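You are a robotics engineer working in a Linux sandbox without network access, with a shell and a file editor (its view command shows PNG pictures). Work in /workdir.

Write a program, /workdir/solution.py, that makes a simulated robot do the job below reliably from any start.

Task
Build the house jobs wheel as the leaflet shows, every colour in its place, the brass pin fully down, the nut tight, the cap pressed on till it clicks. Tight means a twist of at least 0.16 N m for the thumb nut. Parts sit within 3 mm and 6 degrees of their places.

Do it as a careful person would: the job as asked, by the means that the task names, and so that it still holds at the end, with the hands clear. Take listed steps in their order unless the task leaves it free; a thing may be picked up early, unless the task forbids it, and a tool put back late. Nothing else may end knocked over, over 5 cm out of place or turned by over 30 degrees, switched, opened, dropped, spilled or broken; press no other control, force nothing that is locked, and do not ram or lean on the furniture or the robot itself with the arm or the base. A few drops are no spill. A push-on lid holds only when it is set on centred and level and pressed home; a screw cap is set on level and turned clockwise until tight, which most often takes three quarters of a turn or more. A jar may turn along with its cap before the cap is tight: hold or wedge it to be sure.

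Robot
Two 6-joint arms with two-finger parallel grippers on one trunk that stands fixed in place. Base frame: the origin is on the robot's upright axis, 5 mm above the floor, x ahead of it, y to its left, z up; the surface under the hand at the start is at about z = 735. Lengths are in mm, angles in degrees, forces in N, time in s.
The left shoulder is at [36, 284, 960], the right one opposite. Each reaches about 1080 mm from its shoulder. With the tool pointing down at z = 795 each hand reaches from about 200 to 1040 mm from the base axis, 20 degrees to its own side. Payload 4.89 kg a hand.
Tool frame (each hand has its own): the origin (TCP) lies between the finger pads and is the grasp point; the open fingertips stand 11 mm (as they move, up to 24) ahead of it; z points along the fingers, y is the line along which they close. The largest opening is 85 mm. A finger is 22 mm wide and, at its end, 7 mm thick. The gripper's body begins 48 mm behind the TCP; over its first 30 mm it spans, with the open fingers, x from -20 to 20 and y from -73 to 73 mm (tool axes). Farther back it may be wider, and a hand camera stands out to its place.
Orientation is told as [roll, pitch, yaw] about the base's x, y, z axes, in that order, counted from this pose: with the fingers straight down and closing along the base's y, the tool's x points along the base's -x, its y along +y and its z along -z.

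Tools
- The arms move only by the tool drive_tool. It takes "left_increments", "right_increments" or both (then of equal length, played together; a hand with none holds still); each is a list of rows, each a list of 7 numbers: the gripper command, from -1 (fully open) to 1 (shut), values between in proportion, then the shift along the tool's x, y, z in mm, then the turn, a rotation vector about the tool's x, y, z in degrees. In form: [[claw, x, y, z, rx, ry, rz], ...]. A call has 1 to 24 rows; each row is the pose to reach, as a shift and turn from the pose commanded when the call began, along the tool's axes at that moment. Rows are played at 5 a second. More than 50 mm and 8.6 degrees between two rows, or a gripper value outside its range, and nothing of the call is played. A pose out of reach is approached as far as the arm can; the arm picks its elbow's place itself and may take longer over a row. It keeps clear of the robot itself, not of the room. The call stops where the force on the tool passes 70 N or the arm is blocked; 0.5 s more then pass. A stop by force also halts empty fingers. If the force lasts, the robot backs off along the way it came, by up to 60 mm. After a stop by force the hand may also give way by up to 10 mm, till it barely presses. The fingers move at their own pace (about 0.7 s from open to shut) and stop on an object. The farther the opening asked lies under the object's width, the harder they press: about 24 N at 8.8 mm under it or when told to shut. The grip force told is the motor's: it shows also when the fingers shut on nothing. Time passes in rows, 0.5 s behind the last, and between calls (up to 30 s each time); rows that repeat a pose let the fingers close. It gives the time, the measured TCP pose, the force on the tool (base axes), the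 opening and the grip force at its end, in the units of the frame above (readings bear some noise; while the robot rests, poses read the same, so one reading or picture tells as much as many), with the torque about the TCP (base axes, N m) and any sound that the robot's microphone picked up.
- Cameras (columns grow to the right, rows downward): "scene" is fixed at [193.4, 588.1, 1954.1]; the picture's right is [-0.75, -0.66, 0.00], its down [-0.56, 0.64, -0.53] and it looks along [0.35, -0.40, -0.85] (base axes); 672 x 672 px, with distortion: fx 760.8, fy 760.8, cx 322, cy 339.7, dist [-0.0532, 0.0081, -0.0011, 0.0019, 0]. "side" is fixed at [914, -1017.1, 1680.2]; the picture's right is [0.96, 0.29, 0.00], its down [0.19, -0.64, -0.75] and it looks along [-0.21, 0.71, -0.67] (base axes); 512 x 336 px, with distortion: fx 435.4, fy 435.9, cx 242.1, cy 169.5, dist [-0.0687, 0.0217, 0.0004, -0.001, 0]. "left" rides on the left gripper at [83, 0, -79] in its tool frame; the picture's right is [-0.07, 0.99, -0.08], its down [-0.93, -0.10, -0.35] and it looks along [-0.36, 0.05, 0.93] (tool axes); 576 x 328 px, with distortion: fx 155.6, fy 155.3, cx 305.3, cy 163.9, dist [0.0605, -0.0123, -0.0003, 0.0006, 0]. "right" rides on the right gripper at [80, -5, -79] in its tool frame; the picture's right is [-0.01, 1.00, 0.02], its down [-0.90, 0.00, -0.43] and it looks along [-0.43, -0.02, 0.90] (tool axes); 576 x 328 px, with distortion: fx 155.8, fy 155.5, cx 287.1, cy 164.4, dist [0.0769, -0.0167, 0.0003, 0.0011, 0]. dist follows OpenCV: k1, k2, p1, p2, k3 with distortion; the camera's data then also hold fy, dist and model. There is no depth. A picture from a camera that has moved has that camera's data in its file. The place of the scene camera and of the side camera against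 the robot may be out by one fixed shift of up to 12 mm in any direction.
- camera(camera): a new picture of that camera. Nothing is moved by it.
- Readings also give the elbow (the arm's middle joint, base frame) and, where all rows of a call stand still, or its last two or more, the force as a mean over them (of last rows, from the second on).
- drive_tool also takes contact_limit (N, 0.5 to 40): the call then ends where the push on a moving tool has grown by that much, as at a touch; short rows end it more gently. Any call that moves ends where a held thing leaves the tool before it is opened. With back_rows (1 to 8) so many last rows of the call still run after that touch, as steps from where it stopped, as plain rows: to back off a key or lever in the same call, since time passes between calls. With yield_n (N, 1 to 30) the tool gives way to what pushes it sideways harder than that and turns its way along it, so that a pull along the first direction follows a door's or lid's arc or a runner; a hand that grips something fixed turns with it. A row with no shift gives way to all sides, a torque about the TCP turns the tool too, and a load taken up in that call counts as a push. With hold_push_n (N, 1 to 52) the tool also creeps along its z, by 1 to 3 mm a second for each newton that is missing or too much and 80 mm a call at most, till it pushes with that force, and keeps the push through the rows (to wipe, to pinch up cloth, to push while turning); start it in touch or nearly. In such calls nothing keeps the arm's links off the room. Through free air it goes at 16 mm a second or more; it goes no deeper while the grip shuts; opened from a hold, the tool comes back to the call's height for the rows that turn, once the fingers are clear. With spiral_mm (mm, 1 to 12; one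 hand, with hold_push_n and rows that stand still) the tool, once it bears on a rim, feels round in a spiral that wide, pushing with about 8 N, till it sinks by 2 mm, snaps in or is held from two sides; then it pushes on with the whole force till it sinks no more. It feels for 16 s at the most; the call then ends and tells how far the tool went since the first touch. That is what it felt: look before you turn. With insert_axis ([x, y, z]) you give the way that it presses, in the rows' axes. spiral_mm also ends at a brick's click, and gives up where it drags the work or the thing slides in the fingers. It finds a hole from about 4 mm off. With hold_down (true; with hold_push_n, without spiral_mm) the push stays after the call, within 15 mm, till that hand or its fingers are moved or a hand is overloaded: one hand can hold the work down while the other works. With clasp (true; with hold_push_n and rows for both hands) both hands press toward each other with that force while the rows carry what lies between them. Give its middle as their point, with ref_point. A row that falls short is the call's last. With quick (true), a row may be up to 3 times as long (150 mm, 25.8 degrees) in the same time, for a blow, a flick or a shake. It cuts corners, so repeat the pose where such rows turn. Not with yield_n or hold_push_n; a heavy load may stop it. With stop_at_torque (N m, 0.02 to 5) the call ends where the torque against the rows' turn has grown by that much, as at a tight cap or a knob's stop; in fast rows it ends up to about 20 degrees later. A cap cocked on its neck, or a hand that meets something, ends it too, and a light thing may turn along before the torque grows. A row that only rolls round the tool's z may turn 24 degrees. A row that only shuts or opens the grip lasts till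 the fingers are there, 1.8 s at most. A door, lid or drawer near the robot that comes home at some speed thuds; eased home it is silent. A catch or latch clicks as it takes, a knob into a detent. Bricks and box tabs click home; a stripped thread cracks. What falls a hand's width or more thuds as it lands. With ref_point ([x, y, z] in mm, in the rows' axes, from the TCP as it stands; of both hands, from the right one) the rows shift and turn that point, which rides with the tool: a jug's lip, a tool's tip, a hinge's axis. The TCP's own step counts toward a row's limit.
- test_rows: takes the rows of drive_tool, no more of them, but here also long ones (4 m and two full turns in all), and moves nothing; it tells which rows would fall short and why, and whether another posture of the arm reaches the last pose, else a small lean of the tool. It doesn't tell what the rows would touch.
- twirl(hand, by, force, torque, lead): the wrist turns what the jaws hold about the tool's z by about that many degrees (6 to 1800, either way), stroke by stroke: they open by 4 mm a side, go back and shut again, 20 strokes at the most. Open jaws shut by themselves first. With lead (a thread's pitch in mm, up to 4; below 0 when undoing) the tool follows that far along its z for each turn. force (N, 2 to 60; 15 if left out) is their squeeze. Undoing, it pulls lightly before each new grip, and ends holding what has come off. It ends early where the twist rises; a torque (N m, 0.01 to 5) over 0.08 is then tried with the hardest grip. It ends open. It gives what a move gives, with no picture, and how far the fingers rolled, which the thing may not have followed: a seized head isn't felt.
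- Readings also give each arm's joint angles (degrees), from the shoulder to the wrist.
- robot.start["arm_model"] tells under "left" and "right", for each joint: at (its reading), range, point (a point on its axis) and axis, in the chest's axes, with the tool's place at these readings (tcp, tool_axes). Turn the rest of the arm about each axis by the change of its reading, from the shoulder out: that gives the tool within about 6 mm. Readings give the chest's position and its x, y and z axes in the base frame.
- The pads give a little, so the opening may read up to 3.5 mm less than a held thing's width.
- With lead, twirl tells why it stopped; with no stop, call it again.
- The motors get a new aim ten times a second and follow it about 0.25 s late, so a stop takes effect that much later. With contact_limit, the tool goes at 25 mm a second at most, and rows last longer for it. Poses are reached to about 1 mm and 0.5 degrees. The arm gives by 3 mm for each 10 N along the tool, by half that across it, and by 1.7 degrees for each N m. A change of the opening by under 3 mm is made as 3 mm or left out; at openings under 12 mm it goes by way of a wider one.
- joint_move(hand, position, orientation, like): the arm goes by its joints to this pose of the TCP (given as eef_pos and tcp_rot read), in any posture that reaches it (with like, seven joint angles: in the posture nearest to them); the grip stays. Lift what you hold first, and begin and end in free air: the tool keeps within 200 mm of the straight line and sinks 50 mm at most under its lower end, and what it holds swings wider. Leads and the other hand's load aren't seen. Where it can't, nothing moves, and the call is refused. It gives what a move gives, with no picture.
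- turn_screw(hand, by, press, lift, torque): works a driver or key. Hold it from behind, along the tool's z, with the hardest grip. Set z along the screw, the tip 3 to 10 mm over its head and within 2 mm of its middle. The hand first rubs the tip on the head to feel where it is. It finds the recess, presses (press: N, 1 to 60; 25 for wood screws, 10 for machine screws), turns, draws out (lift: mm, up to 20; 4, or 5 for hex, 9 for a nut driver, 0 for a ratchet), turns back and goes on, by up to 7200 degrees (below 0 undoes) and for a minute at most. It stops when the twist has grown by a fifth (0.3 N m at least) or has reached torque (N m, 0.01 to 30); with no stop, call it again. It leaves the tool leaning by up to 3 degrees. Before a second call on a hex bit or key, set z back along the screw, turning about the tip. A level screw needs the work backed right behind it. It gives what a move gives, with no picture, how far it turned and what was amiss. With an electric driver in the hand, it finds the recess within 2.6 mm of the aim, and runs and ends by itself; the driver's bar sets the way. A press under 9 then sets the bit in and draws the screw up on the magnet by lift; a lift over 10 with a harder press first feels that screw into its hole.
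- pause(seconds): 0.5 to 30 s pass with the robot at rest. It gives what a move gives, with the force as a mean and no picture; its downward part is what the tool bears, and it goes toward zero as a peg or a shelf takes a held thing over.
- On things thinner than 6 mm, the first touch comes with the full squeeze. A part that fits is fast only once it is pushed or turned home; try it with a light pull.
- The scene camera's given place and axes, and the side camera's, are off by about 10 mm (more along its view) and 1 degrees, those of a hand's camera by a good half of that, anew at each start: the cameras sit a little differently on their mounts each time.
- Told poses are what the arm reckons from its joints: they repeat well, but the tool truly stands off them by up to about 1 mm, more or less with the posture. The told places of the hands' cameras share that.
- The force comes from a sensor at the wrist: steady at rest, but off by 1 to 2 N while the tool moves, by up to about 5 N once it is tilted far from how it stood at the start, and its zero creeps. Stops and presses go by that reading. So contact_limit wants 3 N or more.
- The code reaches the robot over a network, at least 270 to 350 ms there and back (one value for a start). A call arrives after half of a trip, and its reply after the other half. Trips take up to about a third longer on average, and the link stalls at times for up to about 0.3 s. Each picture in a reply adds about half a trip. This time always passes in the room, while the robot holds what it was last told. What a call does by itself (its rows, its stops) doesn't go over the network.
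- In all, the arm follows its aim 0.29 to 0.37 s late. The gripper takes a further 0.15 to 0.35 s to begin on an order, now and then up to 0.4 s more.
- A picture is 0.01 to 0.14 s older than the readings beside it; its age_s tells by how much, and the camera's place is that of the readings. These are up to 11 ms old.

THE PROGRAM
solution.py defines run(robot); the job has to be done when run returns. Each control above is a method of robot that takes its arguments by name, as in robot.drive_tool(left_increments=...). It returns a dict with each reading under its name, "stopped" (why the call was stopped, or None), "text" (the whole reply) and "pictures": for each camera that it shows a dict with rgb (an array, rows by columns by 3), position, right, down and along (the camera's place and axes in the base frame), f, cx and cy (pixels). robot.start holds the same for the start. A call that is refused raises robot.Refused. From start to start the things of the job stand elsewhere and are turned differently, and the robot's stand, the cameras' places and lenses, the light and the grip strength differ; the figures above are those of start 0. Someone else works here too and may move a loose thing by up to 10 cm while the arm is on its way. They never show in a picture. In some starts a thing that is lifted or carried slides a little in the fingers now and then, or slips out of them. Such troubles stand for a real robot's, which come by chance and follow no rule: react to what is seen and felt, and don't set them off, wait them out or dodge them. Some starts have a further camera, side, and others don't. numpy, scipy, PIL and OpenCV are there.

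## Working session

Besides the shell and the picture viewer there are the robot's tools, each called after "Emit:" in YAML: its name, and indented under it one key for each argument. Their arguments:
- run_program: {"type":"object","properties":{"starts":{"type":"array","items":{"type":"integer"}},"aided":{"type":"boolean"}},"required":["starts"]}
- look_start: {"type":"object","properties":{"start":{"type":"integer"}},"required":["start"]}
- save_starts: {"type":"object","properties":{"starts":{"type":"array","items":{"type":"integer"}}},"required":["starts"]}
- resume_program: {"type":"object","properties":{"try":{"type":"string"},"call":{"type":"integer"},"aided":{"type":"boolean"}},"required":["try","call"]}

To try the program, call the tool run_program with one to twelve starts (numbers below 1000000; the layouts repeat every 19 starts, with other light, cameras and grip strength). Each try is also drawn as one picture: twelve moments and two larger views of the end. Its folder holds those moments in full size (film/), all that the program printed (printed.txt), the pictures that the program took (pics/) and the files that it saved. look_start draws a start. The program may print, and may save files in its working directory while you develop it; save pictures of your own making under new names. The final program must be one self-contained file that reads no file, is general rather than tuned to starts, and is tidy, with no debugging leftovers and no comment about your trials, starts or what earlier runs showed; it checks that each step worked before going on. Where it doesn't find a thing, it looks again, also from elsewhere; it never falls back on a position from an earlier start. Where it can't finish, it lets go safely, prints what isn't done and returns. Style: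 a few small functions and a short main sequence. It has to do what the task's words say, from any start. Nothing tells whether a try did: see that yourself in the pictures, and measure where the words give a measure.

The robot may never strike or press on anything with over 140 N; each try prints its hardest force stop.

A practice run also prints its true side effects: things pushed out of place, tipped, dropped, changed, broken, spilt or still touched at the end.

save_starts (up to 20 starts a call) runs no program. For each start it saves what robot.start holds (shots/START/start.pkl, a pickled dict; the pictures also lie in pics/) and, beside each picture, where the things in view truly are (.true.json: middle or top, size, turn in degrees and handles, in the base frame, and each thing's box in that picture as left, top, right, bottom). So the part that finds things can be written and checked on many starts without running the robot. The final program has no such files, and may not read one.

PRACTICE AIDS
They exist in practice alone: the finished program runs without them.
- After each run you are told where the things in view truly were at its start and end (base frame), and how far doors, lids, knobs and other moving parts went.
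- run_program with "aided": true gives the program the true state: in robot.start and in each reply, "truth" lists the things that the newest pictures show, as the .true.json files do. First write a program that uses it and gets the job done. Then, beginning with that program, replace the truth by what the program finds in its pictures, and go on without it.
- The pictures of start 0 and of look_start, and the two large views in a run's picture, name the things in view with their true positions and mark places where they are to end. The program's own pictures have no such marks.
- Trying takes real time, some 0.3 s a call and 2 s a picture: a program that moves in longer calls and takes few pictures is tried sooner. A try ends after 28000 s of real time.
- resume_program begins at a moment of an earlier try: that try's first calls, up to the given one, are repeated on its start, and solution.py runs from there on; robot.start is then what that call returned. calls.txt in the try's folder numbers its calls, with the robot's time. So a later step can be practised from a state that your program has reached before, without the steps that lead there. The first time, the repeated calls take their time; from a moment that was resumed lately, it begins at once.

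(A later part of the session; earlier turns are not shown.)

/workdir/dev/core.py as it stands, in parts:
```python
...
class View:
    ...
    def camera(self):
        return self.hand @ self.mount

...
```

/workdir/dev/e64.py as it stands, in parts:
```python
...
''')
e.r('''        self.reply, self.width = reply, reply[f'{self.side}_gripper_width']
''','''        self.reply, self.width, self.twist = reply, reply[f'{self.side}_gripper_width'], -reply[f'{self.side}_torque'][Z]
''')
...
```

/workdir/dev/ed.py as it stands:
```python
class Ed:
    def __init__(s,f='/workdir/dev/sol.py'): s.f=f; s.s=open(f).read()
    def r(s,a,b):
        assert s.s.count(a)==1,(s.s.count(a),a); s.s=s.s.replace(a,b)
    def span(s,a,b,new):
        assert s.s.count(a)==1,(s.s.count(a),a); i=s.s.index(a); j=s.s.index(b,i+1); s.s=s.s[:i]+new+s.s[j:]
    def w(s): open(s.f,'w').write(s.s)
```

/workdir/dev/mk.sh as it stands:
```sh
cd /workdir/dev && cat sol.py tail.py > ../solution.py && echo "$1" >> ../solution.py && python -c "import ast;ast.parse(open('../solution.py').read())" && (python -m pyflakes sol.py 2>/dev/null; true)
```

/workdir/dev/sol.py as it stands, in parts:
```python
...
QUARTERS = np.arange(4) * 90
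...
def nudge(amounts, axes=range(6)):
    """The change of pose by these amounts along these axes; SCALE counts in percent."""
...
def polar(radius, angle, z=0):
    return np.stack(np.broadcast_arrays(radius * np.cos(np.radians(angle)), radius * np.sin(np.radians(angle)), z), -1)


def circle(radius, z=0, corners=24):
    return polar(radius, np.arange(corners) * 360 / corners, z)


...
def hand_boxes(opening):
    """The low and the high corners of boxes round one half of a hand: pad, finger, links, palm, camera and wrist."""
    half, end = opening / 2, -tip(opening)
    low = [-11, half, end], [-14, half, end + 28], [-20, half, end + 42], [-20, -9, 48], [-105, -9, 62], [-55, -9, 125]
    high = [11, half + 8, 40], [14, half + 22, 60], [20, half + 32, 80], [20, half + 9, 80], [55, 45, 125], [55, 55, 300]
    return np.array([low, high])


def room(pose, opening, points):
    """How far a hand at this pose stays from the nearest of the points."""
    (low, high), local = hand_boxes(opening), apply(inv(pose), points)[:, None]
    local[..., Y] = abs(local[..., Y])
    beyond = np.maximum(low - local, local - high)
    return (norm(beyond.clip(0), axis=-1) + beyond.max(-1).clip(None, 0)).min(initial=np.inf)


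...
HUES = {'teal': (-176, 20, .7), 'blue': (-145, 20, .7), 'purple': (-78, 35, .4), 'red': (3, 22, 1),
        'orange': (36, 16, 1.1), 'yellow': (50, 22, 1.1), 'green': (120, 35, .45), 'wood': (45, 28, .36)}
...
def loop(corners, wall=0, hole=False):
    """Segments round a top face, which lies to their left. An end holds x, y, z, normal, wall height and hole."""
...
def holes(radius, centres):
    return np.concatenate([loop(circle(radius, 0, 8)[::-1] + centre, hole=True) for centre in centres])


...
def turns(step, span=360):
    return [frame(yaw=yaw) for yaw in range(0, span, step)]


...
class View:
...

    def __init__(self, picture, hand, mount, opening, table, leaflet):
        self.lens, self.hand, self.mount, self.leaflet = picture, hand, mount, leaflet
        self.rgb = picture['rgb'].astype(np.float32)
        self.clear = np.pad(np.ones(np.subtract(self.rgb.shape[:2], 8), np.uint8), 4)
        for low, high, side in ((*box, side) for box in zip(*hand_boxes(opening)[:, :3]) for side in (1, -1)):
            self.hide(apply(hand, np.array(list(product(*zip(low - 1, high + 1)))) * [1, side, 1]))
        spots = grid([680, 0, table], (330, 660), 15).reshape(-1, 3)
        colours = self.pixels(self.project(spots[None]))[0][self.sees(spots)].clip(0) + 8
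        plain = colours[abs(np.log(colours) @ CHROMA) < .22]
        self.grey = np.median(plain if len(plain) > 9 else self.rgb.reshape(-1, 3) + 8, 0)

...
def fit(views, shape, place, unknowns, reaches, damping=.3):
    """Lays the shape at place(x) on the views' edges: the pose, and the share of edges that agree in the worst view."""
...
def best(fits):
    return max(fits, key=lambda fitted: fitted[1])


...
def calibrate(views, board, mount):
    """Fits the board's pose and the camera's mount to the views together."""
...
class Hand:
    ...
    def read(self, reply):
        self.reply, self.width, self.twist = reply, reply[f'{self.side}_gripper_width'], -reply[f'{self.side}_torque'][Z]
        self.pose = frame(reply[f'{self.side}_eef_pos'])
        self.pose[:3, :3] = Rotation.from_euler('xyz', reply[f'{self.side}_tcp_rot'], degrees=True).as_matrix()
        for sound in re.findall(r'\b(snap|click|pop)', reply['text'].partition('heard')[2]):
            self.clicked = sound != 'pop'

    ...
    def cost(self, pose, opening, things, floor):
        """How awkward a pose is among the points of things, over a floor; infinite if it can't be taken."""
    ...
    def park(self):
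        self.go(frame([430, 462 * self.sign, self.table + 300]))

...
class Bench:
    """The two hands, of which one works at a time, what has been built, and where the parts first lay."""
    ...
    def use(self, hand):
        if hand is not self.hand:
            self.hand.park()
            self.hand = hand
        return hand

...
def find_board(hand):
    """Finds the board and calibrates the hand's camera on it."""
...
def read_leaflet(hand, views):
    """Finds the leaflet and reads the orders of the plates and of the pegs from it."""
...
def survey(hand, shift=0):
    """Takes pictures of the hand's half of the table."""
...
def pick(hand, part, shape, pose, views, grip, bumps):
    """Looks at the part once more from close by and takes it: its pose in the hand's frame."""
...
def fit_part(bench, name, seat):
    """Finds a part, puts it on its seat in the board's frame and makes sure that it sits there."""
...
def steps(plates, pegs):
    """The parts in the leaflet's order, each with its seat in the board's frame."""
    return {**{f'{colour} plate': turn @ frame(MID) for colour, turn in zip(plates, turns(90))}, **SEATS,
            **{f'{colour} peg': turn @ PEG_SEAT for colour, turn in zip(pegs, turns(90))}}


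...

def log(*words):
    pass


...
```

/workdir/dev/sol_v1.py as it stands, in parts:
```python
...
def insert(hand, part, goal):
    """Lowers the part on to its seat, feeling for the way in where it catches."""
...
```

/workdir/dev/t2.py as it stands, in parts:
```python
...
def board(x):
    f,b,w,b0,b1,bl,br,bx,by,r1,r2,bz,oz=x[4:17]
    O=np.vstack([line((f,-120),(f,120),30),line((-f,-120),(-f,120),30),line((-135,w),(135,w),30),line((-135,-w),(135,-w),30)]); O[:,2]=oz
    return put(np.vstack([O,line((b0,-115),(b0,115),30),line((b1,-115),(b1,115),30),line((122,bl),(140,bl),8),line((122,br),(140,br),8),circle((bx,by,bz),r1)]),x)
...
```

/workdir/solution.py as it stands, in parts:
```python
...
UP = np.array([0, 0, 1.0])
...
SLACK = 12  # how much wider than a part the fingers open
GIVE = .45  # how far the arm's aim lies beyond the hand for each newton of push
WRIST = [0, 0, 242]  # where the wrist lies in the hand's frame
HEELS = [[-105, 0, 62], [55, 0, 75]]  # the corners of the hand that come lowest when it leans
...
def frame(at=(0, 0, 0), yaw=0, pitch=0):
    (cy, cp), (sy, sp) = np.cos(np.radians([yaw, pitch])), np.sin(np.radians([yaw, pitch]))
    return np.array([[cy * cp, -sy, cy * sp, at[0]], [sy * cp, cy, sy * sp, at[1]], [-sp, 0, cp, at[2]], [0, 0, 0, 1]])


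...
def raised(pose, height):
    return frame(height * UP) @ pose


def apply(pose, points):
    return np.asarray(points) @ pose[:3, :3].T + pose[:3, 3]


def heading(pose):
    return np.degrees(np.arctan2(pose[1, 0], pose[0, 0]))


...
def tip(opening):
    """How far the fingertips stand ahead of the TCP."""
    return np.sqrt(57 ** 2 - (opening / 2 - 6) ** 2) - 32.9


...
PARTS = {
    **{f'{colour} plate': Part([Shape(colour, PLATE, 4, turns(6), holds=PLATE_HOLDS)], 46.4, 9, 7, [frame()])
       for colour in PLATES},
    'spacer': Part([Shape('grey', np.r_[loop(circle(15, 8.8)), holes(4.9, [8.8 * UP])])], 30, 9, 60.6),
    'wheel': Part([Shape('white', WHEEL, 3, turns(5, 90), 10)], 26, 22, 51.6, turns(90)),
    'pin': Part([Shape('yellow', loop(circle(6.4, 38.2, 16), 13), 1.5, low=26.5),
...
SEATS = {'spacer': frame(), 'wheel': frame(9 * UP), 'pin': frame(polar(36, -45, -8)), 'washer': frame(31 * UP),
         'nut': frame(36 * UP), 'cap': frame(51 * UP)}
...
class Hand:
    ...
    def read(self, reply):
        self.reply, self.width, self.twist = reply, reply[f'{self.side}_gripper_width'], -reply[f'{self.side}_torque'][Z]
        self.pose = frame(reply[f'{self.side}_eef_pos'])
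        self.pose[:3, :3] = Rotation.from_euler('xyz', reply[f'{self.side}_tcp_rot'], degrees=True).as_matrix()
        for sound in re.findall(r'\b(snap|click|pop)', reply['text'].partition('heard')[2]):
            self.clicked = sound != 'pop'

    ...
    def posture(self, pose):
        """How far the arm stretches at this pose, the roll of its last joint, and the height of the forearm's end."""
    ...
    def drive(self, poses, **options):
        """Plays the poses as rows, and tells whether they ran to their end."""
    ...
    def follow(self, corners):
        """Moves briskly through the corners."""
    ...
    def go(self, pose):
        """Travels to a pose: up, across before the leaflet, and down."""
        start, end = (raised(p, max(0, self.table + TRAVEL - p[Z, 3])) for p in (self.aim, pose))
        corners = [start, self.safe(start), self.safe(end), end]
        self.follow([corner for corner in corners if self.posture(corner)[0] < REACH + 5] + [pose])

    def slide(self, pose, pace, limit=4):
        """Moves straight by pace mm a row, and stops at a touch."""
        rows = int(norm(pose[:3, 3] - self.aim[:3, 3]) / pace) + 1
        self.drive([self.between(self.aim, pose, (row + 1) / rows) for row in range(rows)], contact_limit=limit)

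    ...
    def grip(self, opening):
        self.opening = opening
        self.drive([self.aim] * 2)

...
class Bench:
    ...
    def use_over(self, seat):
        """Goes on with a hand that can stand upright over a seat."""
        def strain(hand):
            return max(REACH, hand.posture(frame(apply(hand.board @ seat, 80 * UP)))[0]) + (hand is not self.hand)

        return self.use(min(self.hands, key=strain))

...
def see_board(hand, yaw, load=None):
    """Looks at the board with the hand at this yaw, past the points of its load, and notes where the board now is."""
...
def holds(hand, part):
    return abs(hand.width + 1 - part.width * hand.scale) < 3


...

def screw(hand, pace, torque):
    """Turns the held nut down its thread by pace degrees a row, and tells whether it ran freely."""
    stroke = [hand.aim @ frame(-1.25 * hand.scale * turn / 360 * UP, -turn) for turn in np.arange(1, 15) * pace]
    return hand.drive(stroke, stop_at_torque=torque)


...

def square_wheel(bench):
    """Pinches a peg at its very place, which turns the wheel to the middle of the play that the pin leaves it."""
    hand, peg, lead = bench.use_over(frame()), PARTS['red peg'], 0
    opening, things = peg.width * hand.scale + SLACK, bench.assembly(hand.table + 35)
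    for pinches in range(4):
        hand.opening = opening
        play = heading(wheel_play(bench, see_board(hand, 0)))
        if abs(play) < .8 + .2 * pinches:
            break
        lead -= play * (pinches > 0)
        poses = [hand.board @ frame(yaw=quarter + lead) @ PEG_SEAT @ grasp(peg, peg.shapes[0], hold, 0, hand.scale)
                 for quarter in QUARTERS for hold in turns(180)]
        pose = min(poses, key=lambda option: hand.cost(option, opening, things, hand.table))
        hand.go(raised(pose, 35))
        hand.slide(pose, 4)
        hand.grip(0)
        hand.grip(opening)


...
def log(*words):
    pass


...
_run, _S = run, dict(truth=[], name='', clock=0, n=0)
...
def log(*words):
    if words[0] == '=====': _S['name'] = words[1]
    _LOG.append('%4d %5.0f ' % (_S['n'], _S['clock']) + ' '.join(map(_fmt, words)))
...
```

```bash
cd /workdir; for s in 101 112 114 115; do echo "== $s"; awk '/===== cap/{f=1} /===== .* peg/{f=0} f' runs/024_start$s/log.txt | grep -v -E "locate|board 1|board 0" | cut -c1-150 | head -30; done
```

```text
== 101
 295   628 ===== cap
 299   636   match 0.83 [ 413.37 -275.02  738.34] 1.00 0
 299   636   match 0.82 [ 416.11 -275.41  738.34] 0.78 1
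 299   636 seek cap 0.85 [ 413.5  -275.5   738.34] ([ 413.37 -275.02  738.34] 0)
 299   636 plan inf 0.57 None
 299   636 plan inf 0.57 None
 299   636 plan inf 0.57 None
 299   636 plan inf 0.57 None
 299   636 plan inf 0.57 None
 299   636 plan inf 0.57 None
 299   636 plan inf 0.57 None
 299   636 plan inf 0.57 None
 299   636 plan inf 0.57 None
 299   636 plan inf 0.57 None
 299   636 plan inf 0.57 None
 299   636 plan inf 0.57 None
 299   636 ===== cap
 303   646   match 0.84 [ 413.39 -274.93  738.34] 1.00 0
 303   646   match 0.82 [ 415.57 -273.31  738.34] 0.78 1
 303   646 seek cap 0.85 [ 413.5  -275.5   738.34] ([ 413.39 -274.93  738.34] 0)
 303   646 plan 0.65 0.10 (0.00 -0.00 45.00)
 305   649   truth-part [ 0.41 -0.01 -0.41] [414.0, -275.0, 745.0] yaw 27.00 tilt 0
 312   662   truth-held [0.39 0.78 0.71] [644.0, -1.0, 830.0] yaw 59.00 tilt 0
 314   666 sink 0.67
 315   668 sink 0.67
 315   668 home [ 0.08 -0.06 -0.33]
 320   677     > r contac=4 [643.8, -1.6, 839.2] F [0.0, 0.3, 2.0] Tz 0.00 w 0.00 stopped in row 9: CONTACT
 321   681     > r hold_p=50 [644.0, -1.0, 837.2] F [-9.0, -5.3, 51.7] Tz 0.01 w 0.00 heard: snap
 321   681 pressed -0.50 True
== 112
 318   705 ===== cap
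 323   719   match 0.87 [ 681.12 -434.66  737.48] 1.00 0
 323   719   match 0.83 [ 679.69 -435.66  737.48] 0.50 1
 323   719 seek cap 0.92 [ 680.5  -434.5   737.48] ([ 681.12 -434.66  737.48] 0)
 323   719 plan 61.00 1.10 (20.00 -40.00 -124.17)
 325   724   truth-part [ 0.57 -0.36  0.57] [682.0, -435.0, 745.0] yaw 173.00 tilt 0
 332   742     > r contac=4 [649.4, -443.7, 761.6] F [0.2, -1.1, -1.1] Tz 0.06 w 14.00 stopped in row 7: CONTACT
 333   744 LAID -132.29
 333   744 ===== cap
 368   803   match 0.81 [ 649.8  -433.91  737.48] 0.75 0
 368   803   match 0.85 [ 652.69 -430.26  737.48] 0.67 1
 368   803 seek cap 0.65 [ 648.   -434.    737.48] ([ 649.8  -433.91  737.48] 0)
 368   803 plan 0.77 0.04 (-15.00 -0.00 60.00)
 370   807   truth-part [3.16 0.95 0.57] [653.0, -433.0, 745.0] yaw -75.00 tilt 138
 377   822 TROUBLE the part is not in the hand
 377   822 ===== cap
 411   885   match 0.80 [ 649.33 -434.61  737.48] 0.81 0
 411   885   match 0.80 [ 649.64 -436.    737.48] 0.83 1
 411   885 seek cap 0.64 [ 649.   -434.5   737.48] ([ 649.33 -434.61  737.48] 0)
 411   885 plan 0.76 0.04 (-15.00 -0.00 60.00)
 413   888   truth-part [2.51 0.6  0.57] [652.0, -434.0, 745.0] yaw -76.00 tilt 138
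 420   903 TROUBLE the part is not in the hand
 420   903 ===== cap
 454   966   match 0.82 [ 648.49 -434.77  737.48] 0.88 0
 454   966   match 0.83 [ 648.39 -435.78  737.48] 0.94 1
 454   966 seek cap 0.65 [ 649.   -434.5   737.48] ([ 648.49 -434.77  737.48] 0)
 454   966 plan 0.76 0.04 (-15.00 -0.00 60.00)
 456   970   truth-part [3.31 0.65 0.57] [652.0, -434.0, 745.0] yaw -76.00 tilt 138
 463   985 TROUBLE the part is not in the hand
 463   985 ===== cap
== 114
 359   772 ===== cap
 363   784   match 0.84 [ 916.2  -341.62  734.62] 0.75 0
 363   784   match 0.86 [ 918.99 -343.37  734.62] 0.89 1
 363   784 seek cap 0.85 [ 922.   -342.    734.62] ([ 916.2  -341.62  734.62] 0)
 363   784 plan inf 0.78 None
 363   784 plan inf 0.78 None
 363   784 plan inf 0.78 None
 363   784 plan inf 0.78 None
 363   784 plan inf 0.78 None
 363   784 plan inf 0.78 None
 363   784 plan 59.68 0.78 (20.00 -35.00 -108.79)
 365   790   truth-part [0.44 0.49 0.26] [917.0, -341.0, 742.0] yaw 11.00 tilt 0
 372   810     > r contac=4 [909.4, -359.6, 758.0] F [-1.0, -1.4, 4.2] Tz -0.12 w 13.70 stopped in row 7: CONTACT
 373   812 LAID -111.63
 373   812 ===== cap
 408   874   match 0.82 [ 905.33 -352.34  734.62] 0.75 0
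 408   874   match 0.87 [ 904.81 -353.17  734.62] 1.00 1
 408   874 seek cap 0.85 [ 906.   -352.    734.62] ([ 905.33 -352.34  734.62] 0)
 408   874 plan 0.70 0.13 (0.00 -0.00 30.00)
 410   879   truth-part [ 3.78  0.97 -2.71] [908.0, -351.0, 743.0] yaw 101.00 tilt 139
 417   893   truth-held [ 2.96  1.7  -2.99] [667.0, 80.0, 823.0] yaw 133.00 tilt 139
 419   896     > r contac=4 [664.2, 78.3, 837.5] F [0.7, 0.5, 1.3] Tz 0.00 w 13.30 stopped in row 5: CONTACT
 420   900     > r hold_p=18.0 [669.3, 80.7, 830.7] F [12.9, 7.3, 14.6] Tz -0.03 w 13.30 
 420   900 sink 1.79
 422   904     > r hold_p=18.0 [669.4, 80.0, 827.3] F [12.7, 6.9, 17.0] Tz -0.01 w 13.30 
 422   904 sink 0.39
 422   904 home [ 5.72  2.25 -0.61]
 427   914     > r contac=4 [658.8, 76.0, 829.6] F [1.5, -0.1, 0.9] Tz 0.00 w 0.00 stopped in row 9: CONTACT
 428   918     > r hold_p=50 [658.6, 76.0, 829.2] F [-11.3, -8.4, 49.9] Tz -0.03 w 0.00 
 428   918 pressed -5.33 False
== 115
 337   740 ===== cap
 342   753   match 0.86 [ 788.45 -342.03  740.67] 1.00 0
 342   753   match 0.68 [ 787.24 -341.49  745.49] 0.72 1
 342   753 seek cap 0.89 [ 788.5  -343.    740.67] ([ 788.45 -342.03  740.67] 0)
 342   753 plan 57.67 0.80 (20.00 -35.00 124.15)
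 344   757   truth-part [-0.64 -0.04 -0.31] [788.0, -342.0, 748.0] yaw -145.00 tilt 0
 351   775     > r contac=4 [795.9, -359.2, 764.0] F [-2.0, -1.7, 0.8] Tz -0.32 w 14.80 stopped in row 7: CONTACT
 352   776 LAID -66.92
 352   776 ===== cap
 386   834   match 0.84 [ 796.76 -369.22  740.67] 0.62 0
 386   834   match 0.86 [ 797.03 -366.    740.67] 0.89 1
 386   834 seek cap 0.85 [ 796.   -370.    740.67] ([ 796.76 -369.22  740.67] 0)
 386   834 plan 0.39 0.20 (0.00 -0.00 -135.00)
 388   838 TROUBLE the part has moved
 388   838 ===== cap
 392   854   match 0.83 [ 796.63 -369.02  740.67] 0.56 0
 392   854   match 0.86 [ 796.6  -365.96  740.67] 0.89 1
 392   854 seek cap 0.85 [ 796.   -370.    740.67] ([ 796.6  -365.96  740.67] 1)
 392   854 plan 49.07 2.01 (-65.88 -10.00 -30.00)
 394   859   truth-part [-0.99  0.17 -0.62] [797.0, -369.0, 748.0] yaw -158.00 tilt 90
 401   875   truth-held [-0.7  -0.84  0.6 ] [600.0, 50.0, 838.0] yaw 153.00 tilt 1
 403   879 sink 0.19
 404   881 sink 1.09
 404   881 home [0.92 0.16 0.09]
 409   894     > r contac=4 [600.2, 50.8, 848.2] F [-1.5, -0.3, 1.6] Tz 0.02 w 0.00 stopped in row 8: CONTACT
 410   897     > r hold_p=50 [601.1, 51.4, 846.5] F [-10.1, -7.2, 50.1] Tz 0.01 w 0.00 heard: snap
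 410   897 pressed 0.22 True
```

```bash
cd /workdir/dev; cat > e66.py <<'E'
from ed import Ed
e=Ed()
e.span('def screw(','def square_wheel','''def screw(hand, pace):
    """Turns the held nut down its thread by pace degrees a row, and tells whether it ran freely."""
    stroke = [hand.aim @ frame(-1.25 * hand.scale * turn / 360 * UP, -turn) for turn in np.arange(1, 15) * pace]
    return hand.drive(stroke, stop_at_torque=TWIST)


def tighten(bench, name, seat):
    """Runs the nut down the post till it resists, and tells whether it then withstands a slow stroke too."""
    hand, part, pace = bench.use_over(seat), PARTS[name], 11.5
    width, yaw = part.width * hand.scale, 161 - hand.posture(frame(hand.board[:3, 3]))[1]
    hand.opening = width + SLACK
    see_board(hand, yaw - 30)
    pose = frame(apply(hand.board @ seat, (part.shapes[0].rest + 3.5) * UP) + tip(width) * UP, yaw)
    hand.go(raised(pose, 25))
    hand.slide(pose, 4)
    for _ in range(16):
        hand.grip(0)
        if not holds(hand, part):
            break
        free = screw(hand, pace) and screw(hand, pace)
        log('stroke', hand.pose[Z, 3] - pose[Z, 3], pace, free)
        hand.grip(width + SLACK)
        if pace == 1 and not free:
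            return True
        pace = 11.5 if free else 1
        hand.follow([frame(hand.aim[:3, 3], yaw)])
    hand.grip(width + SLACK)
    return False


''')
e.r('''        self.reply, self.width, self.twist = reply, reply[f'{self.side}_gripper_width'], -reply[f'{self.side}_torque'][Z]
''','''        self.reply, self.width = reply, reply[f'{self.side}_gripper_width']
''')
e.r('''WRIST = [0, 0, 242]''','''TWIST = .25  # N m, with which the nut is tightened
WRIST = [0, 0, 242]''')
e.w()
E
python e66.py; sh mk.sh; cat > nut_test.py <<'E'

# ======== measurement after the job: the twist that the nut withstands, in steps of half a degree
_square = square_wheel
def square_wheel(bench):
    _square(bench)
    hand, part, seat = bench.use_over(SEATS['nut']), PARTS['nut'], SEATS['nut']
    width = part.width * hand.scale
    hand.opening = width + SLACK
    see_board(hand, 0)
    pose = frame(apply(hand.board @ seat, 6 * UP) + tip(width) * UP, heading(hand.board) + 45 - 180 * (abs(heading(hand.board)) > 90))
    hand.go(raised(pose, 35)); hand.slide(pose, 4); hand.grip(0)
    def yaw():
        hand.robot.camera(camera=hand.side)
        return [t['yaw'] for t in _S['truth'] if t['name'] in ('thumb nut', 'jobs board')]
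    log('NUT', 0, hand.reply[hand.side + '_torque'][2], hand.width, yaw())
    for i in range(1, 9):
        hand.drive([hand.aim @ frame(yaw=-.5)] * 3)
        log('NUT', i / 2, hand.reply[hand.side + '_torque'][2], hand.width, yaw())
        if abs(hand.reply[hand.side + '_torque'][2]) > .3: break
    hand.grip(width + SLACK)
E
cat nut_test.py >> ../solution.py
```

```text
(no output)
```

Emit:
run_program:
  starts: [113,116,117,118,119,120]
  aided: true

```text
start 113: the program ran to its end; ended at 959 s after 463 calls; force stops 0; side effects: none; picture: runs/025_start113/film.png
truly, at the start (base frame, mm): jobs board middle [634.0, 95.0, 780.0], turned -101.0 degrees; dishes plate middle [697.0, 340.0, 749.0], turned -87.0 degrees; bins plate middle [421.0, 357.0, 749.0], turned 64.0 degrees; hob plate middle [545.0, 388.0, 749.0], turned 96.0 degrees; alarms plate middle [776.0, 367.0, 749.0], turned 80.0 degrees; spacer middle [741.0, -353.0, 749.0], turned -178.0 degrees; rota wheel middle [713.0, -205.0, 755.0], turned -72.0 degrees; washer middle [620.0, -348.0, 747.0], turned -135.0 degrees; room peg middle [392.0, -113.0, 761.0], turned 69.0 degrees; room peg middle [453.0, -276.0, 761.0], turned -78.0 degrees; room peg middle [595.0, -292.0, 761.0], turned -65.0 degrees; room peg middle [481.0, -166.0, 761.0], turned -43.0 degrees; stop pin middle [393.0, -2.0, 763.0], turned 118.0 degrees; thumb nut middle [622.0, -393.0, 752.0], turned 173.0 degrees; end cap middle [791.0, -274.0, 752.0], turned -134.0 degrees; peg holder middle [540.0, -213.0, 754.0], turned -91.0 degrees
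truly, at the end (base frame, mm): jobs board middle [634.0, 96.0, 780.0], turned -101.0 degrees; dishes plate middle [704.0, 82.0, 762.0], turned -101.0 degrees; bins plate middle [604.0, 14.0, 762.0], turned 170.0 degrees; hob plate middle [535.0, 114.0, 762.0], turned 79.0 degrees; alarms plate middle [636.0, 182.0, 762.0], turned -11.0 degrees; spacer middle [620.0, 99.0, 762.0], turned -145.0 degrees; rota wheel middle [620.0, 98.0, 777.0], turned -10.0 degrees; washer middle [620.0, 98.0, 789.0], turned -55.0 degrees; room peg middle [671.0, 89.0, 779.0], turned 75.0 degrees; room peg middle [611.0, 48.0, 779.0], turned -43.0 degrees; room peg middle [569.0, 108.0, 779.0], turned -30.0 degrees; room peg middle [630.0, 150.0, 779.0], turned -23.0 degrees; stop pin middle [639.0, 71.0, 768.0], turned 34.0 degrees; thumb nut middle [620.0, 98.0, 799.0], turned -98.0 degrees; end cap middle [620.0, 98.0, 813.0], turned -100.0 degrees; peg holder middle [540.0, -213.0, 754.0], turned -91.0 degrees
real 1228 clock 958.7 troubles 1 drops 0 spirals 1 snap 1

start 116: the program ran to its end; ended at 1241 s after 598 calls; force stops 0; side effects: none; picture: runs/025_start116/film.png
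truly, at the start (base frame, mm): jobs board middle [685.0, -27.0, 779.0], turned -77.0 degrees; dishes plate middle [734.0, 252.0, 747.0], turned -84.0 degrees; bins plate middle [622.0, 220.0, 747.0], turned -92.0 degrees; hob plate middle [838.0, 328.0, 747.0], turned -97.0 degrees; alarms plate middle [449.0, 109.0, 747.0], turned -167.0 degrees; spacer middle [899.0, -393.0, 747.0], turned -82.0 degrees; rota wheel middle [773.0, -302.0, 753.0], turned -80.0 degrees; washer middle [682.0, -474.0, 745.0], turned -169.0 degrees; room peg middle [417.0, -285.0, 759.0], turned 11.0 degrees; room peg middle [415.0, -97.0, 759.0], turned 173.0 degrees; room peg middle [811.0, -411.0, 759.0], turned 17.0 degrees; room peg middle [768.0, -464.0, 759.0], turned 161.0 degrees; stop pin middle [645.0, -368.0, 761.0], turned -29.0 degrees; thumb nut middle [450.0, -153.0, 750.0], turned 129.0 degrees; end cap middle [634.0, -278.0, 750.0], turned -48.0 degrees; peg holder middle [529.0, -354.0, 751.0], turned -89.0 degrees
truly, at the end (base frame, mm): jobs board middle [685.0, -26.0, 779.0], turned -77.0 degrees; dishes plate middle [757.0, -10.0, 761.0], turned -77.0 degrees; bins plate middle [691.0, -117.0, 761.0], turned -167.0 degrees; hob plate middle [585.0, -49.0, 761.0], turned 103.0 degrees; alarms plate middle [652.0, 57.0, 761.0], turned 13.0 degrees; spacer middle [672.0, -29.0, 761.0], turned -27.0 degrees; rota wheel middle [671.0, -29.0, 776.0], turned -77.0 degrees; washer middle [671.0, -29.0, 789.0], turned -130.0 degrees; room peg middle [725.0, -17.0, 778.0], turned 39.0 degrees; room peg middle [684.0, -82.0, 778.0], turned -161.0 degrees; room peg middle [619.0, -41.0, 778.0], turned 59.0 degrees; room peg middle [659.0, 24.0, 778.0], turned -123.0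 degrees; stop pin middle [701.0, -48.0, 767.0], turned -32.0 degrees; thumb nut middle [671.0, -30.0, 799.0], turned 97.0 degrees; end cap middle [671.0, -30.0, 814.0], turned -36.0 degrees; peg holder middle [529.0, -354.0, 751.0], turned -89.0 degrees
real 1535 clock 1240.9 troubles 3 drops 3 spirals 0 snap 1

start 117: the program ran to its end; ended at 1085 s after 497 calls; force stops 0; side effects: none; picture: runs/025_start117/film.png
truly, at the start (base frame, mm): jobs board middle [690.0, 123.0, 767.0], turned -74.0 degrees; alarms plate middle [835.0, 411.0, 735.0], turned -97.0 degrees; bins plate middle [632.0, 398.0, 735.0], turned 77.0 degrees; hob plate middle [743.0, 392.0, 735.0], turned 93.0 degrees; dishes plate middle [481.0, 497.0, 735.0], turned -178.0 degrees; spacer middle [514.0, -135.0, 735.0], turned -180.0 degrees; rota wheel middle [790.0, -108.0, 741.0], turned -78.0 degrees; washer middle [911.0, -335.0, 733.0], turned 25.0 degrees; room peg middle [783.0, -270.0, 747.0], turned 171.0 degrees; room peg middle [552.0, -340.0, 747.0], turned 45.0 degrees; room peg middle [662.0, -67.0, 747.0], turned -106.0 degrees; room peg middle [835.0, -275.0, 747.0], turned -66.0 degrees; stop pin middle [949.0, -161.0, 749.0], turned 3.0 degrees; thumb nut middle [668.0, -380.0, 737.0], turned -15.0 degrees; end cap middle [1034.0, -201.0, 738.0], turned 43.0 degrees; peg holder middle [619.0, -211.0, 739.0], turned -82.0 degrees
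truly, at the end (base frame, mm): jobs board middle [690.0, 124.0, 767.0], turned -74.0 degrees; alarms plate middle [763.0, 144.0, 748.0], turned -74.0 degrees; bins plate middle [700.0, 32.0, 748.0], turned -164.0 degrees; hob plate middle [588.0, 95.0, 748.0], turned 106.0 degrees; dishes plate middle [652.0, 207.0, 748.0], turned 16.0 degrees; spacer middle [676.0, 120.0, 748.0], turned -151.0 degrees; rota wheel middle [676.0, 120.0, 764.0], turned -74.0 degrees; washer middle [676.0, 120.0, 777.0], turned 54.0 degrees; room peg middle [729.0, 135.0, 766.0], turned -160.0 degrees; room peg middle [691.0, 67.0, 766.0], turned 104.0 degrees; room peg middle [624.0, 105.0, 766.0], turned -90.0 degrees; room peg middle [661.0, 173.0, 766.0], turned -5.0 degrees; stop pin middle [707.0, 102.0, 755.0], turned -64.0 degrees; thumb nut middle [676.0, 120.0, 787.0], turned -52.0 degrees; end cap middle [676.0, 120.0, 802.0], turned 72.0 degrees; peg holder middle [619.0, -211.0, 739.0], turned -82.0 degrees
real 1409 clock 1085.2 troubles 1 drops 1 spirals 0 snap 1

start 118: the program ran to its end; ended at 1062 s after 494 calls; force stops 0; side effects: none; picture: runs/025_start118/film.png
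truly, at the start (base frame, mm): jobs board middle [663.0, 57.0, 784.0], turned -104.0 degrees; alarms plate middle [752.0, 381.0, 752.0], turned 81.0 degrees; bins plate middle [906.0, 368.0, 752.0], turned 10.0 degrees; hob plate middle [504.0, 311.0, 752.0], turned -91.0 degrees; dishes plate middle [632.0, 353.0, 752.0], turned 75.0 degrees; spacer middle [748.0, -476.0, 752.0], turned 109.0 degrees; rota wheel middle [703.0, -197.0, 758.0], turned -95.0 degrees; washer middle [639.0, -303.0, 750.0], turned -176.0 degrees; room peg middle [452.0, -40.0, 764.0], turned 44.0 degrees; room peg middle [853.0, -355.0, 764.0], turned -174.0 degrees; room peg middle [432.0, -296.0, 764.0], turned 21.0 degrees; room peg middle [781.0, -318.0, 764.0], turned 106.0 degrees; stop pin middle [902.0, -330.0, 766.0], turned -127.0 degrees; thumb nut middle [989.0, -246.0, 755.0], turned -1.0 degrees; end cap middle [715.0, -318.0, 755.0], turned 125.0 degrees; peg holder middle [532.0, -222.0, 757.0], turned -102.0 degrees
truly, at the end (base frame, mm): jobs board middle [663.0, 56.0, 784.0], turned -104.0 degrees; alarms plate middle [734.0, 39.0, 766.0], turned -104.0 degrees; bins plate middle [628.0, -26.0, 766.0], turned 166.0 degrees; hob plate middle [564.0, 80.0, 766.0], turned 76.0 degrees; dishes plate middle [669.0, 144.0, 766.0], turned -14.0 degrees; spacer middle [649.0, 60.0, 766.0], turned 157.0 degrees; rota wheel middle [649.0, 59.0, 781.0], turned -103.0 degrees; washer middle [649.0, 59.0, 794.0], turned -126.0 degrees; room peg middle [702.0, 47.0, 783.0], turned 45.0 degrees; room peg middle [637.0, 7.0, 783.0], turned -143.0 degrees; room peg middle [597.0, 72.0, 783.0], turned 53.0 degrees; room peg middle [662.0, 112.0, 783.0], turned 138.0 degrees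; stop pin middle [667.0, 29.0, 772.0], turned -173.0 degrees; thumb nut middle [649.0, 59.0, 803.0], turned -103.0 degrees; end cap middle [649.0, 59.0, 818.0], turned 156.0 degrees; peg holder middle [532.0, -222.0, 757.0], turned -102.0 degrees
real 1337 clock 1061.6 troubles 1 drops 0 spirals 0 snap 1

start 119: the program ran to its end; ended at 1023 s after 463 calls; force stops 0; side effects: none; picture: runs/025_start119/film.png
truly, at the start (base frame, mm): jobs board middle [655.0, 72.0, 772.0], turned -95.0 degrees; alarms plate middle [881.0, 325.0, 737.0], turned 6.0 degrees; bins plate middle [425.0, 413.0, 737.0], turned 53.0 degrees; hob plate middle [608.0, 355.0, 737.0], turned -86.0 degrees; dishes plate middle [693.0, 332.0, 737.0], turned -101.0 degrees; spacer middle [437.0, -363.0, 737.0], turned -22.0 degrees; rota wheel middle [739.0, -193.0, 744.0], turned -81.0 degrees; washer middle [690.0, -411.0, 735.0], turned 50.0 degrees; room peg middle [412.0, -184.0, 750.0], turned -46.0 degrees; room peg middle [726.0, -361.0, 750.0], turned -30.0 degrees; room peg middle [501.0, -296.0, 750.0], turned -102.0 degrees; room peg middle [608.0, -181.0, 750.0], turned 170.0 degrees; stop pin middle [530.0, -225.0, 752.0], turned -91.0 degrees; thumb nut middle [658.0, -309.0, 740.0], turned 75.0 degrees; end cap middle [935.0, -218.0, 740.0], turned 28.0 degrees; peg holder middle [562.0, -235.0, 742.0], turned -91.0 degrees
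truly, at the end (base frame, mm): jobs board middle [655.0, 72.0, 772.0], turned -95.0 degrees; alarms plate middle [736.0, 67.0, 752.0], turned -95.0 degrees; bins plate middle [631.0, -24.0, 752.0], turned 176.0 degrees; hob plate middle [542.0, 81.0, 752.0], turned 85.0 degrees; dishes plate middle [646.0, 171.0, 752.0], turned -5.0 degrees; spacer middle [640.0, 74.0, 752.0], turned 20.0 degrees; rota wheel middle [640.0, 74.0, 768.0], turned -94.0 degrees; washer middle [639.0, 74.0, 783.0], turned 93.0 degrees; room peg middle [699.0, 70.0, 771.0], turned -35.0 degrees; room peg middle [636.0, 15.0, 771.0], turned 9.0 degrees; room peg middle [581.0, 78.0, 771.0], turned -60.0 degrees; room peg middle [643.0, 134.0, 771.0], turned -131.0 degrees; stop pin middle [664.0, 45.0, 759.0], turned -140.0 degrees; thumb nut middle [639.0, 73.0, 793.0], turned -123.0 degrees; end cap middle [639.0, 73.0, 810.0], turned -41.0 degrees; peg holder middle [562.0, -235.0, 742.0], turned -91.0 degrees
real 1387 clock 1023.2 troubles 0 drops 0 spirals 1 snap 1

start 120: the program ran to its end; ended at 975 s after 448 calls; force stops 0; side effects: none; picture: runs/025_start120/film.png
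truly, at the start (base frame, mm): jobs board middle [657.0, -5.0, 773.0], turned -103.0 degrees; alarms plate middle [906.0, 279.0, 743.0], turned 135.0 degrees; bins plate middle [456.0, 271.0, 743.0], turned -73.0 degrees; hob plate middle [707.0, 281.0, 743.0], turned 103.0 degrees; dishes plate middle [547.0, 290.0, 743.0], turned 115.0 degrees; spacer middle [366.0, -208.0, 743.0], turned -41.0 degrees; rota wheel middle [754.0, -312.0, 749.0], turned 178.0 degrees; washer middle [462.0, -335.0, 741.0], turned 173.0 degrees; room peg middle [510.0, -217.0, 754.0], turned 144.0 degrees; room peg middle [654.0, -455.0, 754.0], turned -176.0 degrees; room peg middle [907.0, -318.0, 754.0], turned -174.0 degrees; room peg middle [449.0, 123.0, 754.0], turned 32.0 degrees; stop pin middle [614.0, -198.0, 756.0], turned 92.0 degrees; thumb nut middle [894.0, -429.0, 745.0], turned 101.0 degrees; end cap middle [414.0, -275.0, 745.0], turned 27.0 degrees; peg holder middle [599.0, -355.0, 747.0], turned -109.0 degrees
truly, at the end (base frame, mm): jobs board middle [657.0, -5.0, 773.0], turned -103.0 degrees; alarms plate middle [728.0, -21.0, 756.0], turned -103.0 degrees; bins plate middle [624.0, -86.0, 756.0], turned 167.0 degrees; hob plate middle [558.0, 17.0, 756.0], turned 77.0 degrees; dishes plate middle [662.0, 81.0, 756.0], turned -13.0 degrees; spacer middle [643.0, -2.0, 756.0], turned -22.0 degrees; rota wheel middle [643.0, -2.0, 770.0], turned 168.0 degrees; washer middle [643.0, -2.0, 783.0], turned -158.0 degrees; room peg middle [694.0, -13.0, 772.0], turned 147.0 degrees; room peg middle [632.0, -53.0, 772.0], turned -129.0 degrees; room peg middle [592.0, 9.0, 772.0], turned -142.0 degrees; room peg middle [654.0, 50.0, 772.0], turned 21.0 degrees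; stop pin middle [661.0, -31.0, 762.0], turned -81.0 degrees; thumb nut middle [643.0, -2.0, 793.0], turned 108.0 degrees; end cap middle [643.0, -2.0, 807.0], turned 59.0 degrees; peg holder middle [599.0, -355.0, 747.0], turned -109.0 degrees
real 1199 clock 975.1 troubles 0 drops 0 spirals 0 snap 1
```

```bash
cd /workdir; for s in 113 116 117 118 119 120; do echo "== $s"; grep -E "stop_a|stroke" runs/025_start$s/log.txt | awk '/stop_a/{f=1} f' | sed -e 's/: the torque grew by the amount asked//' -e 's/.*Tz/Tz/' -e 's/.*stroke/stroke/' | tr '\n' ';'; echo; grep NUT runs/025_start$s/log.txt | cut -c16- | tr '\n' ';'; echo; done
```

```text
== 113
Tz -0.29 w 24.10 stopped in row 7;stroke -6.39 11.50 False;Tz -0.15 w 24.50 stopped in row 3;stroke -6.29 1 False;
0 0.01 25.90 [-101.0, -98.0];0.50 0.14 25.90 [-101.0, -98.0];1.00 0.15 25.90 [-101.0, -98.0];1.50 0.15 25.90 [-101.0, -98.0];2.00 0.14 25.90 [-101.0, -98.0];2.50 0.13 25.90 [-101.0, -98.0];3.00 0.12 25.90 [-101.0, -98.0];3.50 0.13 25.90 [-101.0, -98.0];4.00 0.09 25.90 [-101.0, -98.0];
== 116
Tz -0.26 w 25.20 stopped in row 3;stroke -7.38 11.50 False;Tz -0.08 w 25.50 stopped in row 10;stroke -7.18 1 False;
0 0.02 27.20 [-77.0, 97.0];0.50 0.03 27.20 [-77.0, 97.0];1.00 0.25 27.20 [-77.0, 97.0];1.50 0.25 27.20 [-77.0, 97.0];2.00 0.26 27.20 [-77.0, 97.0];2.50 0.25 27.20 [-77.0, 97.0];3.00 0.28 27.20 [-77.0, 97.0];3.50 0.24 27.20 [-77.0, 97.0];4.00 0.22 27.20 [-77.0, 97.0];
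== 117
Tz -0.28 w 25.70 stopped in row 9;stroke -9.89 11.50 False;Tz 0.06 w 25.90 stopped in row 3;stroke -9.59 1 False;
0 0.04 25.70 [-74.0, -51.0];0.50 0.28 25.70 [-74.0, -51.0];1.00 0.30 25.70 [-74.0, -51.0];1.50 0.26 25.70 [-74.0, -52.0];2.00 0.31 25.70 [-74.0, -52.0];
== 118
Tz -0.28 w 24.80 stopped in row 14;stroke -5.49 11.50 False;Tz -0.23 w 24.80 stopped in row 4;stroke -5.49 1 False;
0 -0.01 26.60 [-104.0, -103.0];0.50 0.17 26.60 [-104.0, -103.0];1.00 0.26 26.60 [-104.0, -103.0];1.50 0.27 26.60 [-104.0, -103.0];2.00 0.24 26.60 [-104.0, -103.0];2.50 0.22 26.60 [-104.0, -103.0];3.00 0.21 26.60 [-104.0, -103.0];3.50 0.22 26.60 [-104.0, -103.0];4.00 0.22 26.60 [-104.0, -103.0];
== 119
Tz -0.31 w 27.50 stopped in row 12;stroke -7.67 11.50 False;Tz -0.31 w 29.50 stopped in row 3;stroke -7.77 1 False;
0 -0.03 28.50 [-95.0, -123.0];0.50 -0.05 28.50 [-95.0, -123.0];1.00 -0.11 28.50 [-95.0, -123.0];1.50 -0.15 28.00 [-95.0, -123.0];2.00 -0.12 28.00 [-95.0, -123.0];2.50 -0.13 28.00 [-95.0, -123.0];3.00 -0.12 28.00 [-95.0, -123.0];3.50 -0.05 28.00 [-95.0, -123.0];4.00 0.01 27.50 [-95.0, -123.0];
== 120
Tz -0.29 w 24.50 stopped in row 8;stroke -5.39 11.50 False;Tz -0.17 w 24.50 stopped in row 14;stroke -5.39 1 False;
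0 0.07 25.20 [-103.0, 108.0];0.50 0.34 25.20 [-103.0, 108.0];
```

```bash
cd /workdir/dev; cat > e67.py <<'E'
from ed import Ed
e=Ed()
e.r("hand, part, pace = bench.use_over(seat), PARTS[name], 11.5","hand, part, snug = bench.use_over(seat), PARTS[name], False")
e.r('''        free = screw(hand, pace) and screw(hand, pace)
        log('stroke', hand.pose[Z, 3] - pose[Z, 3], pace, free)
        hand.grip(width + SLACK)
        if pace == 1 and not free:
            return True
        pace = 11.5 if free else 1
''','''        resists = not all(screw(hand, 2.3 if snug else 11.5) for _ in range(2))
        log('stroke', hand.pose[Z, 3] - pose[Z, 3], snug, resists)
        hand.grip(width + SLACK)
        if snug and resists:
            return True
        snug = resists
''')
e.w()
E
python e67.py; cat > fin.py <<'E'
import re,ast
s=open('/workdir/dev/sol.py').read()
s=s[:s.index('\n\ndef log(*words)')]
s=''.join(l for l in s.splitlines(True) if not re.match(r'\s*(log|check)\(',l))
t=ast.parse(s); open('/workdir/solution.py','w').write(s)
print(len(s.splitlines()),'lines')
for i,l in enumerate(s.splitlines(),1):
    if len(l)>120: print(i,len(l),l)
loads={n.id for n in ast.walk(t) if isinstance(n,ast.Name) and isinstance(n.ctx,ast.Load)}|{n.attr for n in ast.walk(t) if isinstance(n,ast.Attribute) and isinstance(n.ctx,ast.Load)}
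for f in ast.walk(t):
    if isinstance(f,ast.FunctionDef):
        if f.name not in loads and f.name not in('run','__init__'): print('unused function',f.name)
        L={n.id for n in ast.walk(f) if isinstance(n,ast.Name) and isinstance(n.ctx,ast.Load)}
        S={n.id for n in ast.walk(f) if isinstance(n,ast.Name) and isinstance(n.ctx,ast.Store)}|{a.arg for a in f.args.args}
        if S-L-{'_'}: print('unused in',f.name,S-L-{'_'})
for n in t.body:
    if isinstance(n,ast.Assign):
        for m in ast.walk(n.targets[0]):
            if isinstance(m,ast.Name) and m.id not in loads: print('unused',m.id)
E
python fin.py
```

```text
1052 lines
104 121     high = [11, half + 8, 40], [14, half + 22, 60], [20, half + 32, 80], [20, half + 9, 80], [55, 45, 125], [55, 55, 300]
185 123 WHEEL = np.r_[loop(circle(73.2, 8.2, 48)), holes(5.6, polar(56, QUARTERS, 8.2)), holes(3.6, polar(36, QUARTERS + 45, 8.2))]
304 121         """Seeks each segment's edge within reach pixels: the segments found, their spots and normals, the count seen."""
379 124     return fit(views, shape, lambda x: pose @ nudge(x, axes), len(axes), (*np.arange(doubt + .5, 1, -1) * shape.step, 3, 2))
413 130     return (slanted, most) if most > max(.7, share + .15) and slanted[Z, 3] > table + 1 and slanted[Z, Z] > .75 else (flat, share)
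435 121     misfit = {colour: abs(np.angle(seen / np.exp(1j * np.radians(HUES[colour][0])))) if colour in HUES else 3 * abs(seen)
638 124             share, board, mount = max((calibrate(views, wood @ turn, hand.mount) for turn in turns(90)), key=lambda f: f[0])
700 121     """The shape and the pose that fit a part near a spot best, or None. An untouched part most likely stands upright."""
716 122         costs = [hand.cost(pose, opening, np.empty((0, 3)), hand.table + 50) + abs(apply(inv(pose), point)[Y] + aside) / 2
797 128     grasps = [(grasp(part, shape, hold, pitch, hand.scale), norm(hold[:2, 3]) / 4) for hold in shape.holds for pitch in pitches]
unused in pick {'part'}
```

```bash
cd /workdir/dev; cat > e68.py <<'E'
from ed import Ed
e=Ed()
e.span("    low = [-11, half, end]","def room(",'''    return np.stack([([-11, half, end], [11, half + 8, 40]), ([-14, half, end + 28], [14, half + 22, 60]),
                     ([-20, half, end + 42], [20, half + 32, 80]), ([-20, -9, 48], [20, half + 9, 80]),
                     ([-105, -9, 62], [55, 45, 125]), ([-55, -9, 125], [55, 55, 300])], 1)


''')
e.r("WHEEL = np.r_[loop(circle(73.2, 8.2, 48)), holes(5.6, polar(56, QUARTERS, 8.2)), holes","WHEEL = np.r_[loop(circle(73.2, 8.2, 48)), holes(5.6, polar(56, QUARTERS, 8.2)),\n              holes")
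e.r("Seeks each segment's edge within reach pixels: the segments found, their spots and normals, the count seen.","Seeks the edges within reach pixels: the segments found, their spots and normals, and the count in sight.")
e.r('''    return fit(views, shape, lambda x: pose @ nudge(x, axes), len(axes), (*np.arange(doubt + .5, 1, -1) * shape.step, 3, 2))''',
'''    reaches = *np.arange(doubt + .5, 1, -1) * shape.step, 3, 2
    return fit(views, shape, lambda x: pose @ nudge(x, axes), len(axes), reaches)''')
e.r('''    return (slanted, most) if most > max(.7, share + .15) and slanted[Z, 3] > table + 1 and slanted[Z, Z] > .75 else (flat, share)''',
'''    aslant = most > max(.7, share + .15) and slanted[Z, 3] > table + 1 and slanted[Z, Z] > .75
    return (slanted, most) if aslant else (flat, share)''')
e.r('''    misfit = {colour: abs(np.angle(seen / np.exp(1j * np.radians(HUES[colour][0])))) if colour in HUES else 3 * abs(seen)
              for colour in colours}''','''    misfit = {colour: abs(np.angle(seen / np.exp(1j * np.radians(HUES[colour][0])))) if colour in HUES
              else 3 * abs(seen) for colour in colours}''')
e.r("    return share, board, mount\n","    return board, share, mount\n")
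e.r('''"""Fits the board's pose and the camera's mount to the views together."""''','''"""Fits the board and the camera's mount to the views together: the pose, the share of edges and the mount."""''')
e.r("share, board, mount = max((calibrate(views, wood @ turn, hand.mount) for turn in turns(90)), key=lambda f: f[0])","board, share, mount = best(calibrate(views, wood @ turn, hand.mount) for turn in turns(90))")
e.r("The shape and the pose that fit a part near a spot best, or None. An untouched part most likely stands upright.","The shape and pose that fit a part near a spot best, or None. An untouched part most likely stands upright.")
e.r('''        costs = [hand.cost(pose, opening, np.empty((0, 3)), hand.table + 50) + abs(apply(inv(pose), point)[Y] + aside) / 2
                 for pose in poses]''','''        costs = [hand.cost(pose, opening, np.empty((0, 3)), hand.table + 50)
                 + abs(apply(inv(pose), point)[Y] + aside) / 2 for pose in poses]''')
e.r("norm(hold[:2, 3]) / 4) for hold in shape.holds","norm(hold[:2, 3]) / 4)\n              for hold in shape.holds")
e.r("def pick(hand, part, shape,","def pick(hand, shape,")
e.r("held = pick(hand, part, shape,","held = pick(hand, shape,")
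e.span("def run(robot):","def log(",'''def prepare(bench):
    """Looks the bench over with both hands: the orders of the plates and of the pegs on the leaflet."""
    hand = bench.use(bench.right)
    orders = read_leaflet(hand, find_board(hand))
    survey(hand)
    bench.left.leaflet = hand.leaflet
    find_board(bench.use(bench.left))
    return orders


def run(robot):
    bench = Bench(robot)
    try:
        for name, seat in steps(*prepare(bench)).items():
            fit_part(bench, name, seat)
        square_wheel(bench)
    except (Trouble, robot.Refused) as trouble:
        missing = ', '.join(name for name in PARTS if name not in bench.built) or 'squaring the wheel'
        print(f'Not done: {missing} ({trouble}).')
    with suppress(Trouble, robot.Refused):
        bench.hand.grip(bench.hand.opening or bench.hand.width + SLACK)
        bench.hand.park()


''')
e.r("from itertools","from contextlib import suppress\nfrom itertools")
e.w()
E
python e68.py; python fin.py; python - <<'E'
import sys; sys.path.insert(0,'/workdir/dev')
import sol,sol_v7,numpy as np
print(abs(sol.hand_boxes(40)-sol_v7.hand_boxes(40)).max())
E
cp ../solution.py final_a.py; grep -n -i -E "truth|pickle|open\(|log\(|check\(|start [0-9]|trial" ../solution.py
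```

```text
1064 lines
0.0
253:        plain = colours[abs(np.log(colours) @ CHROMA) < .22]
274:        shades, full = np.log((pixels + 8) / self.grey), pixels > 248
```

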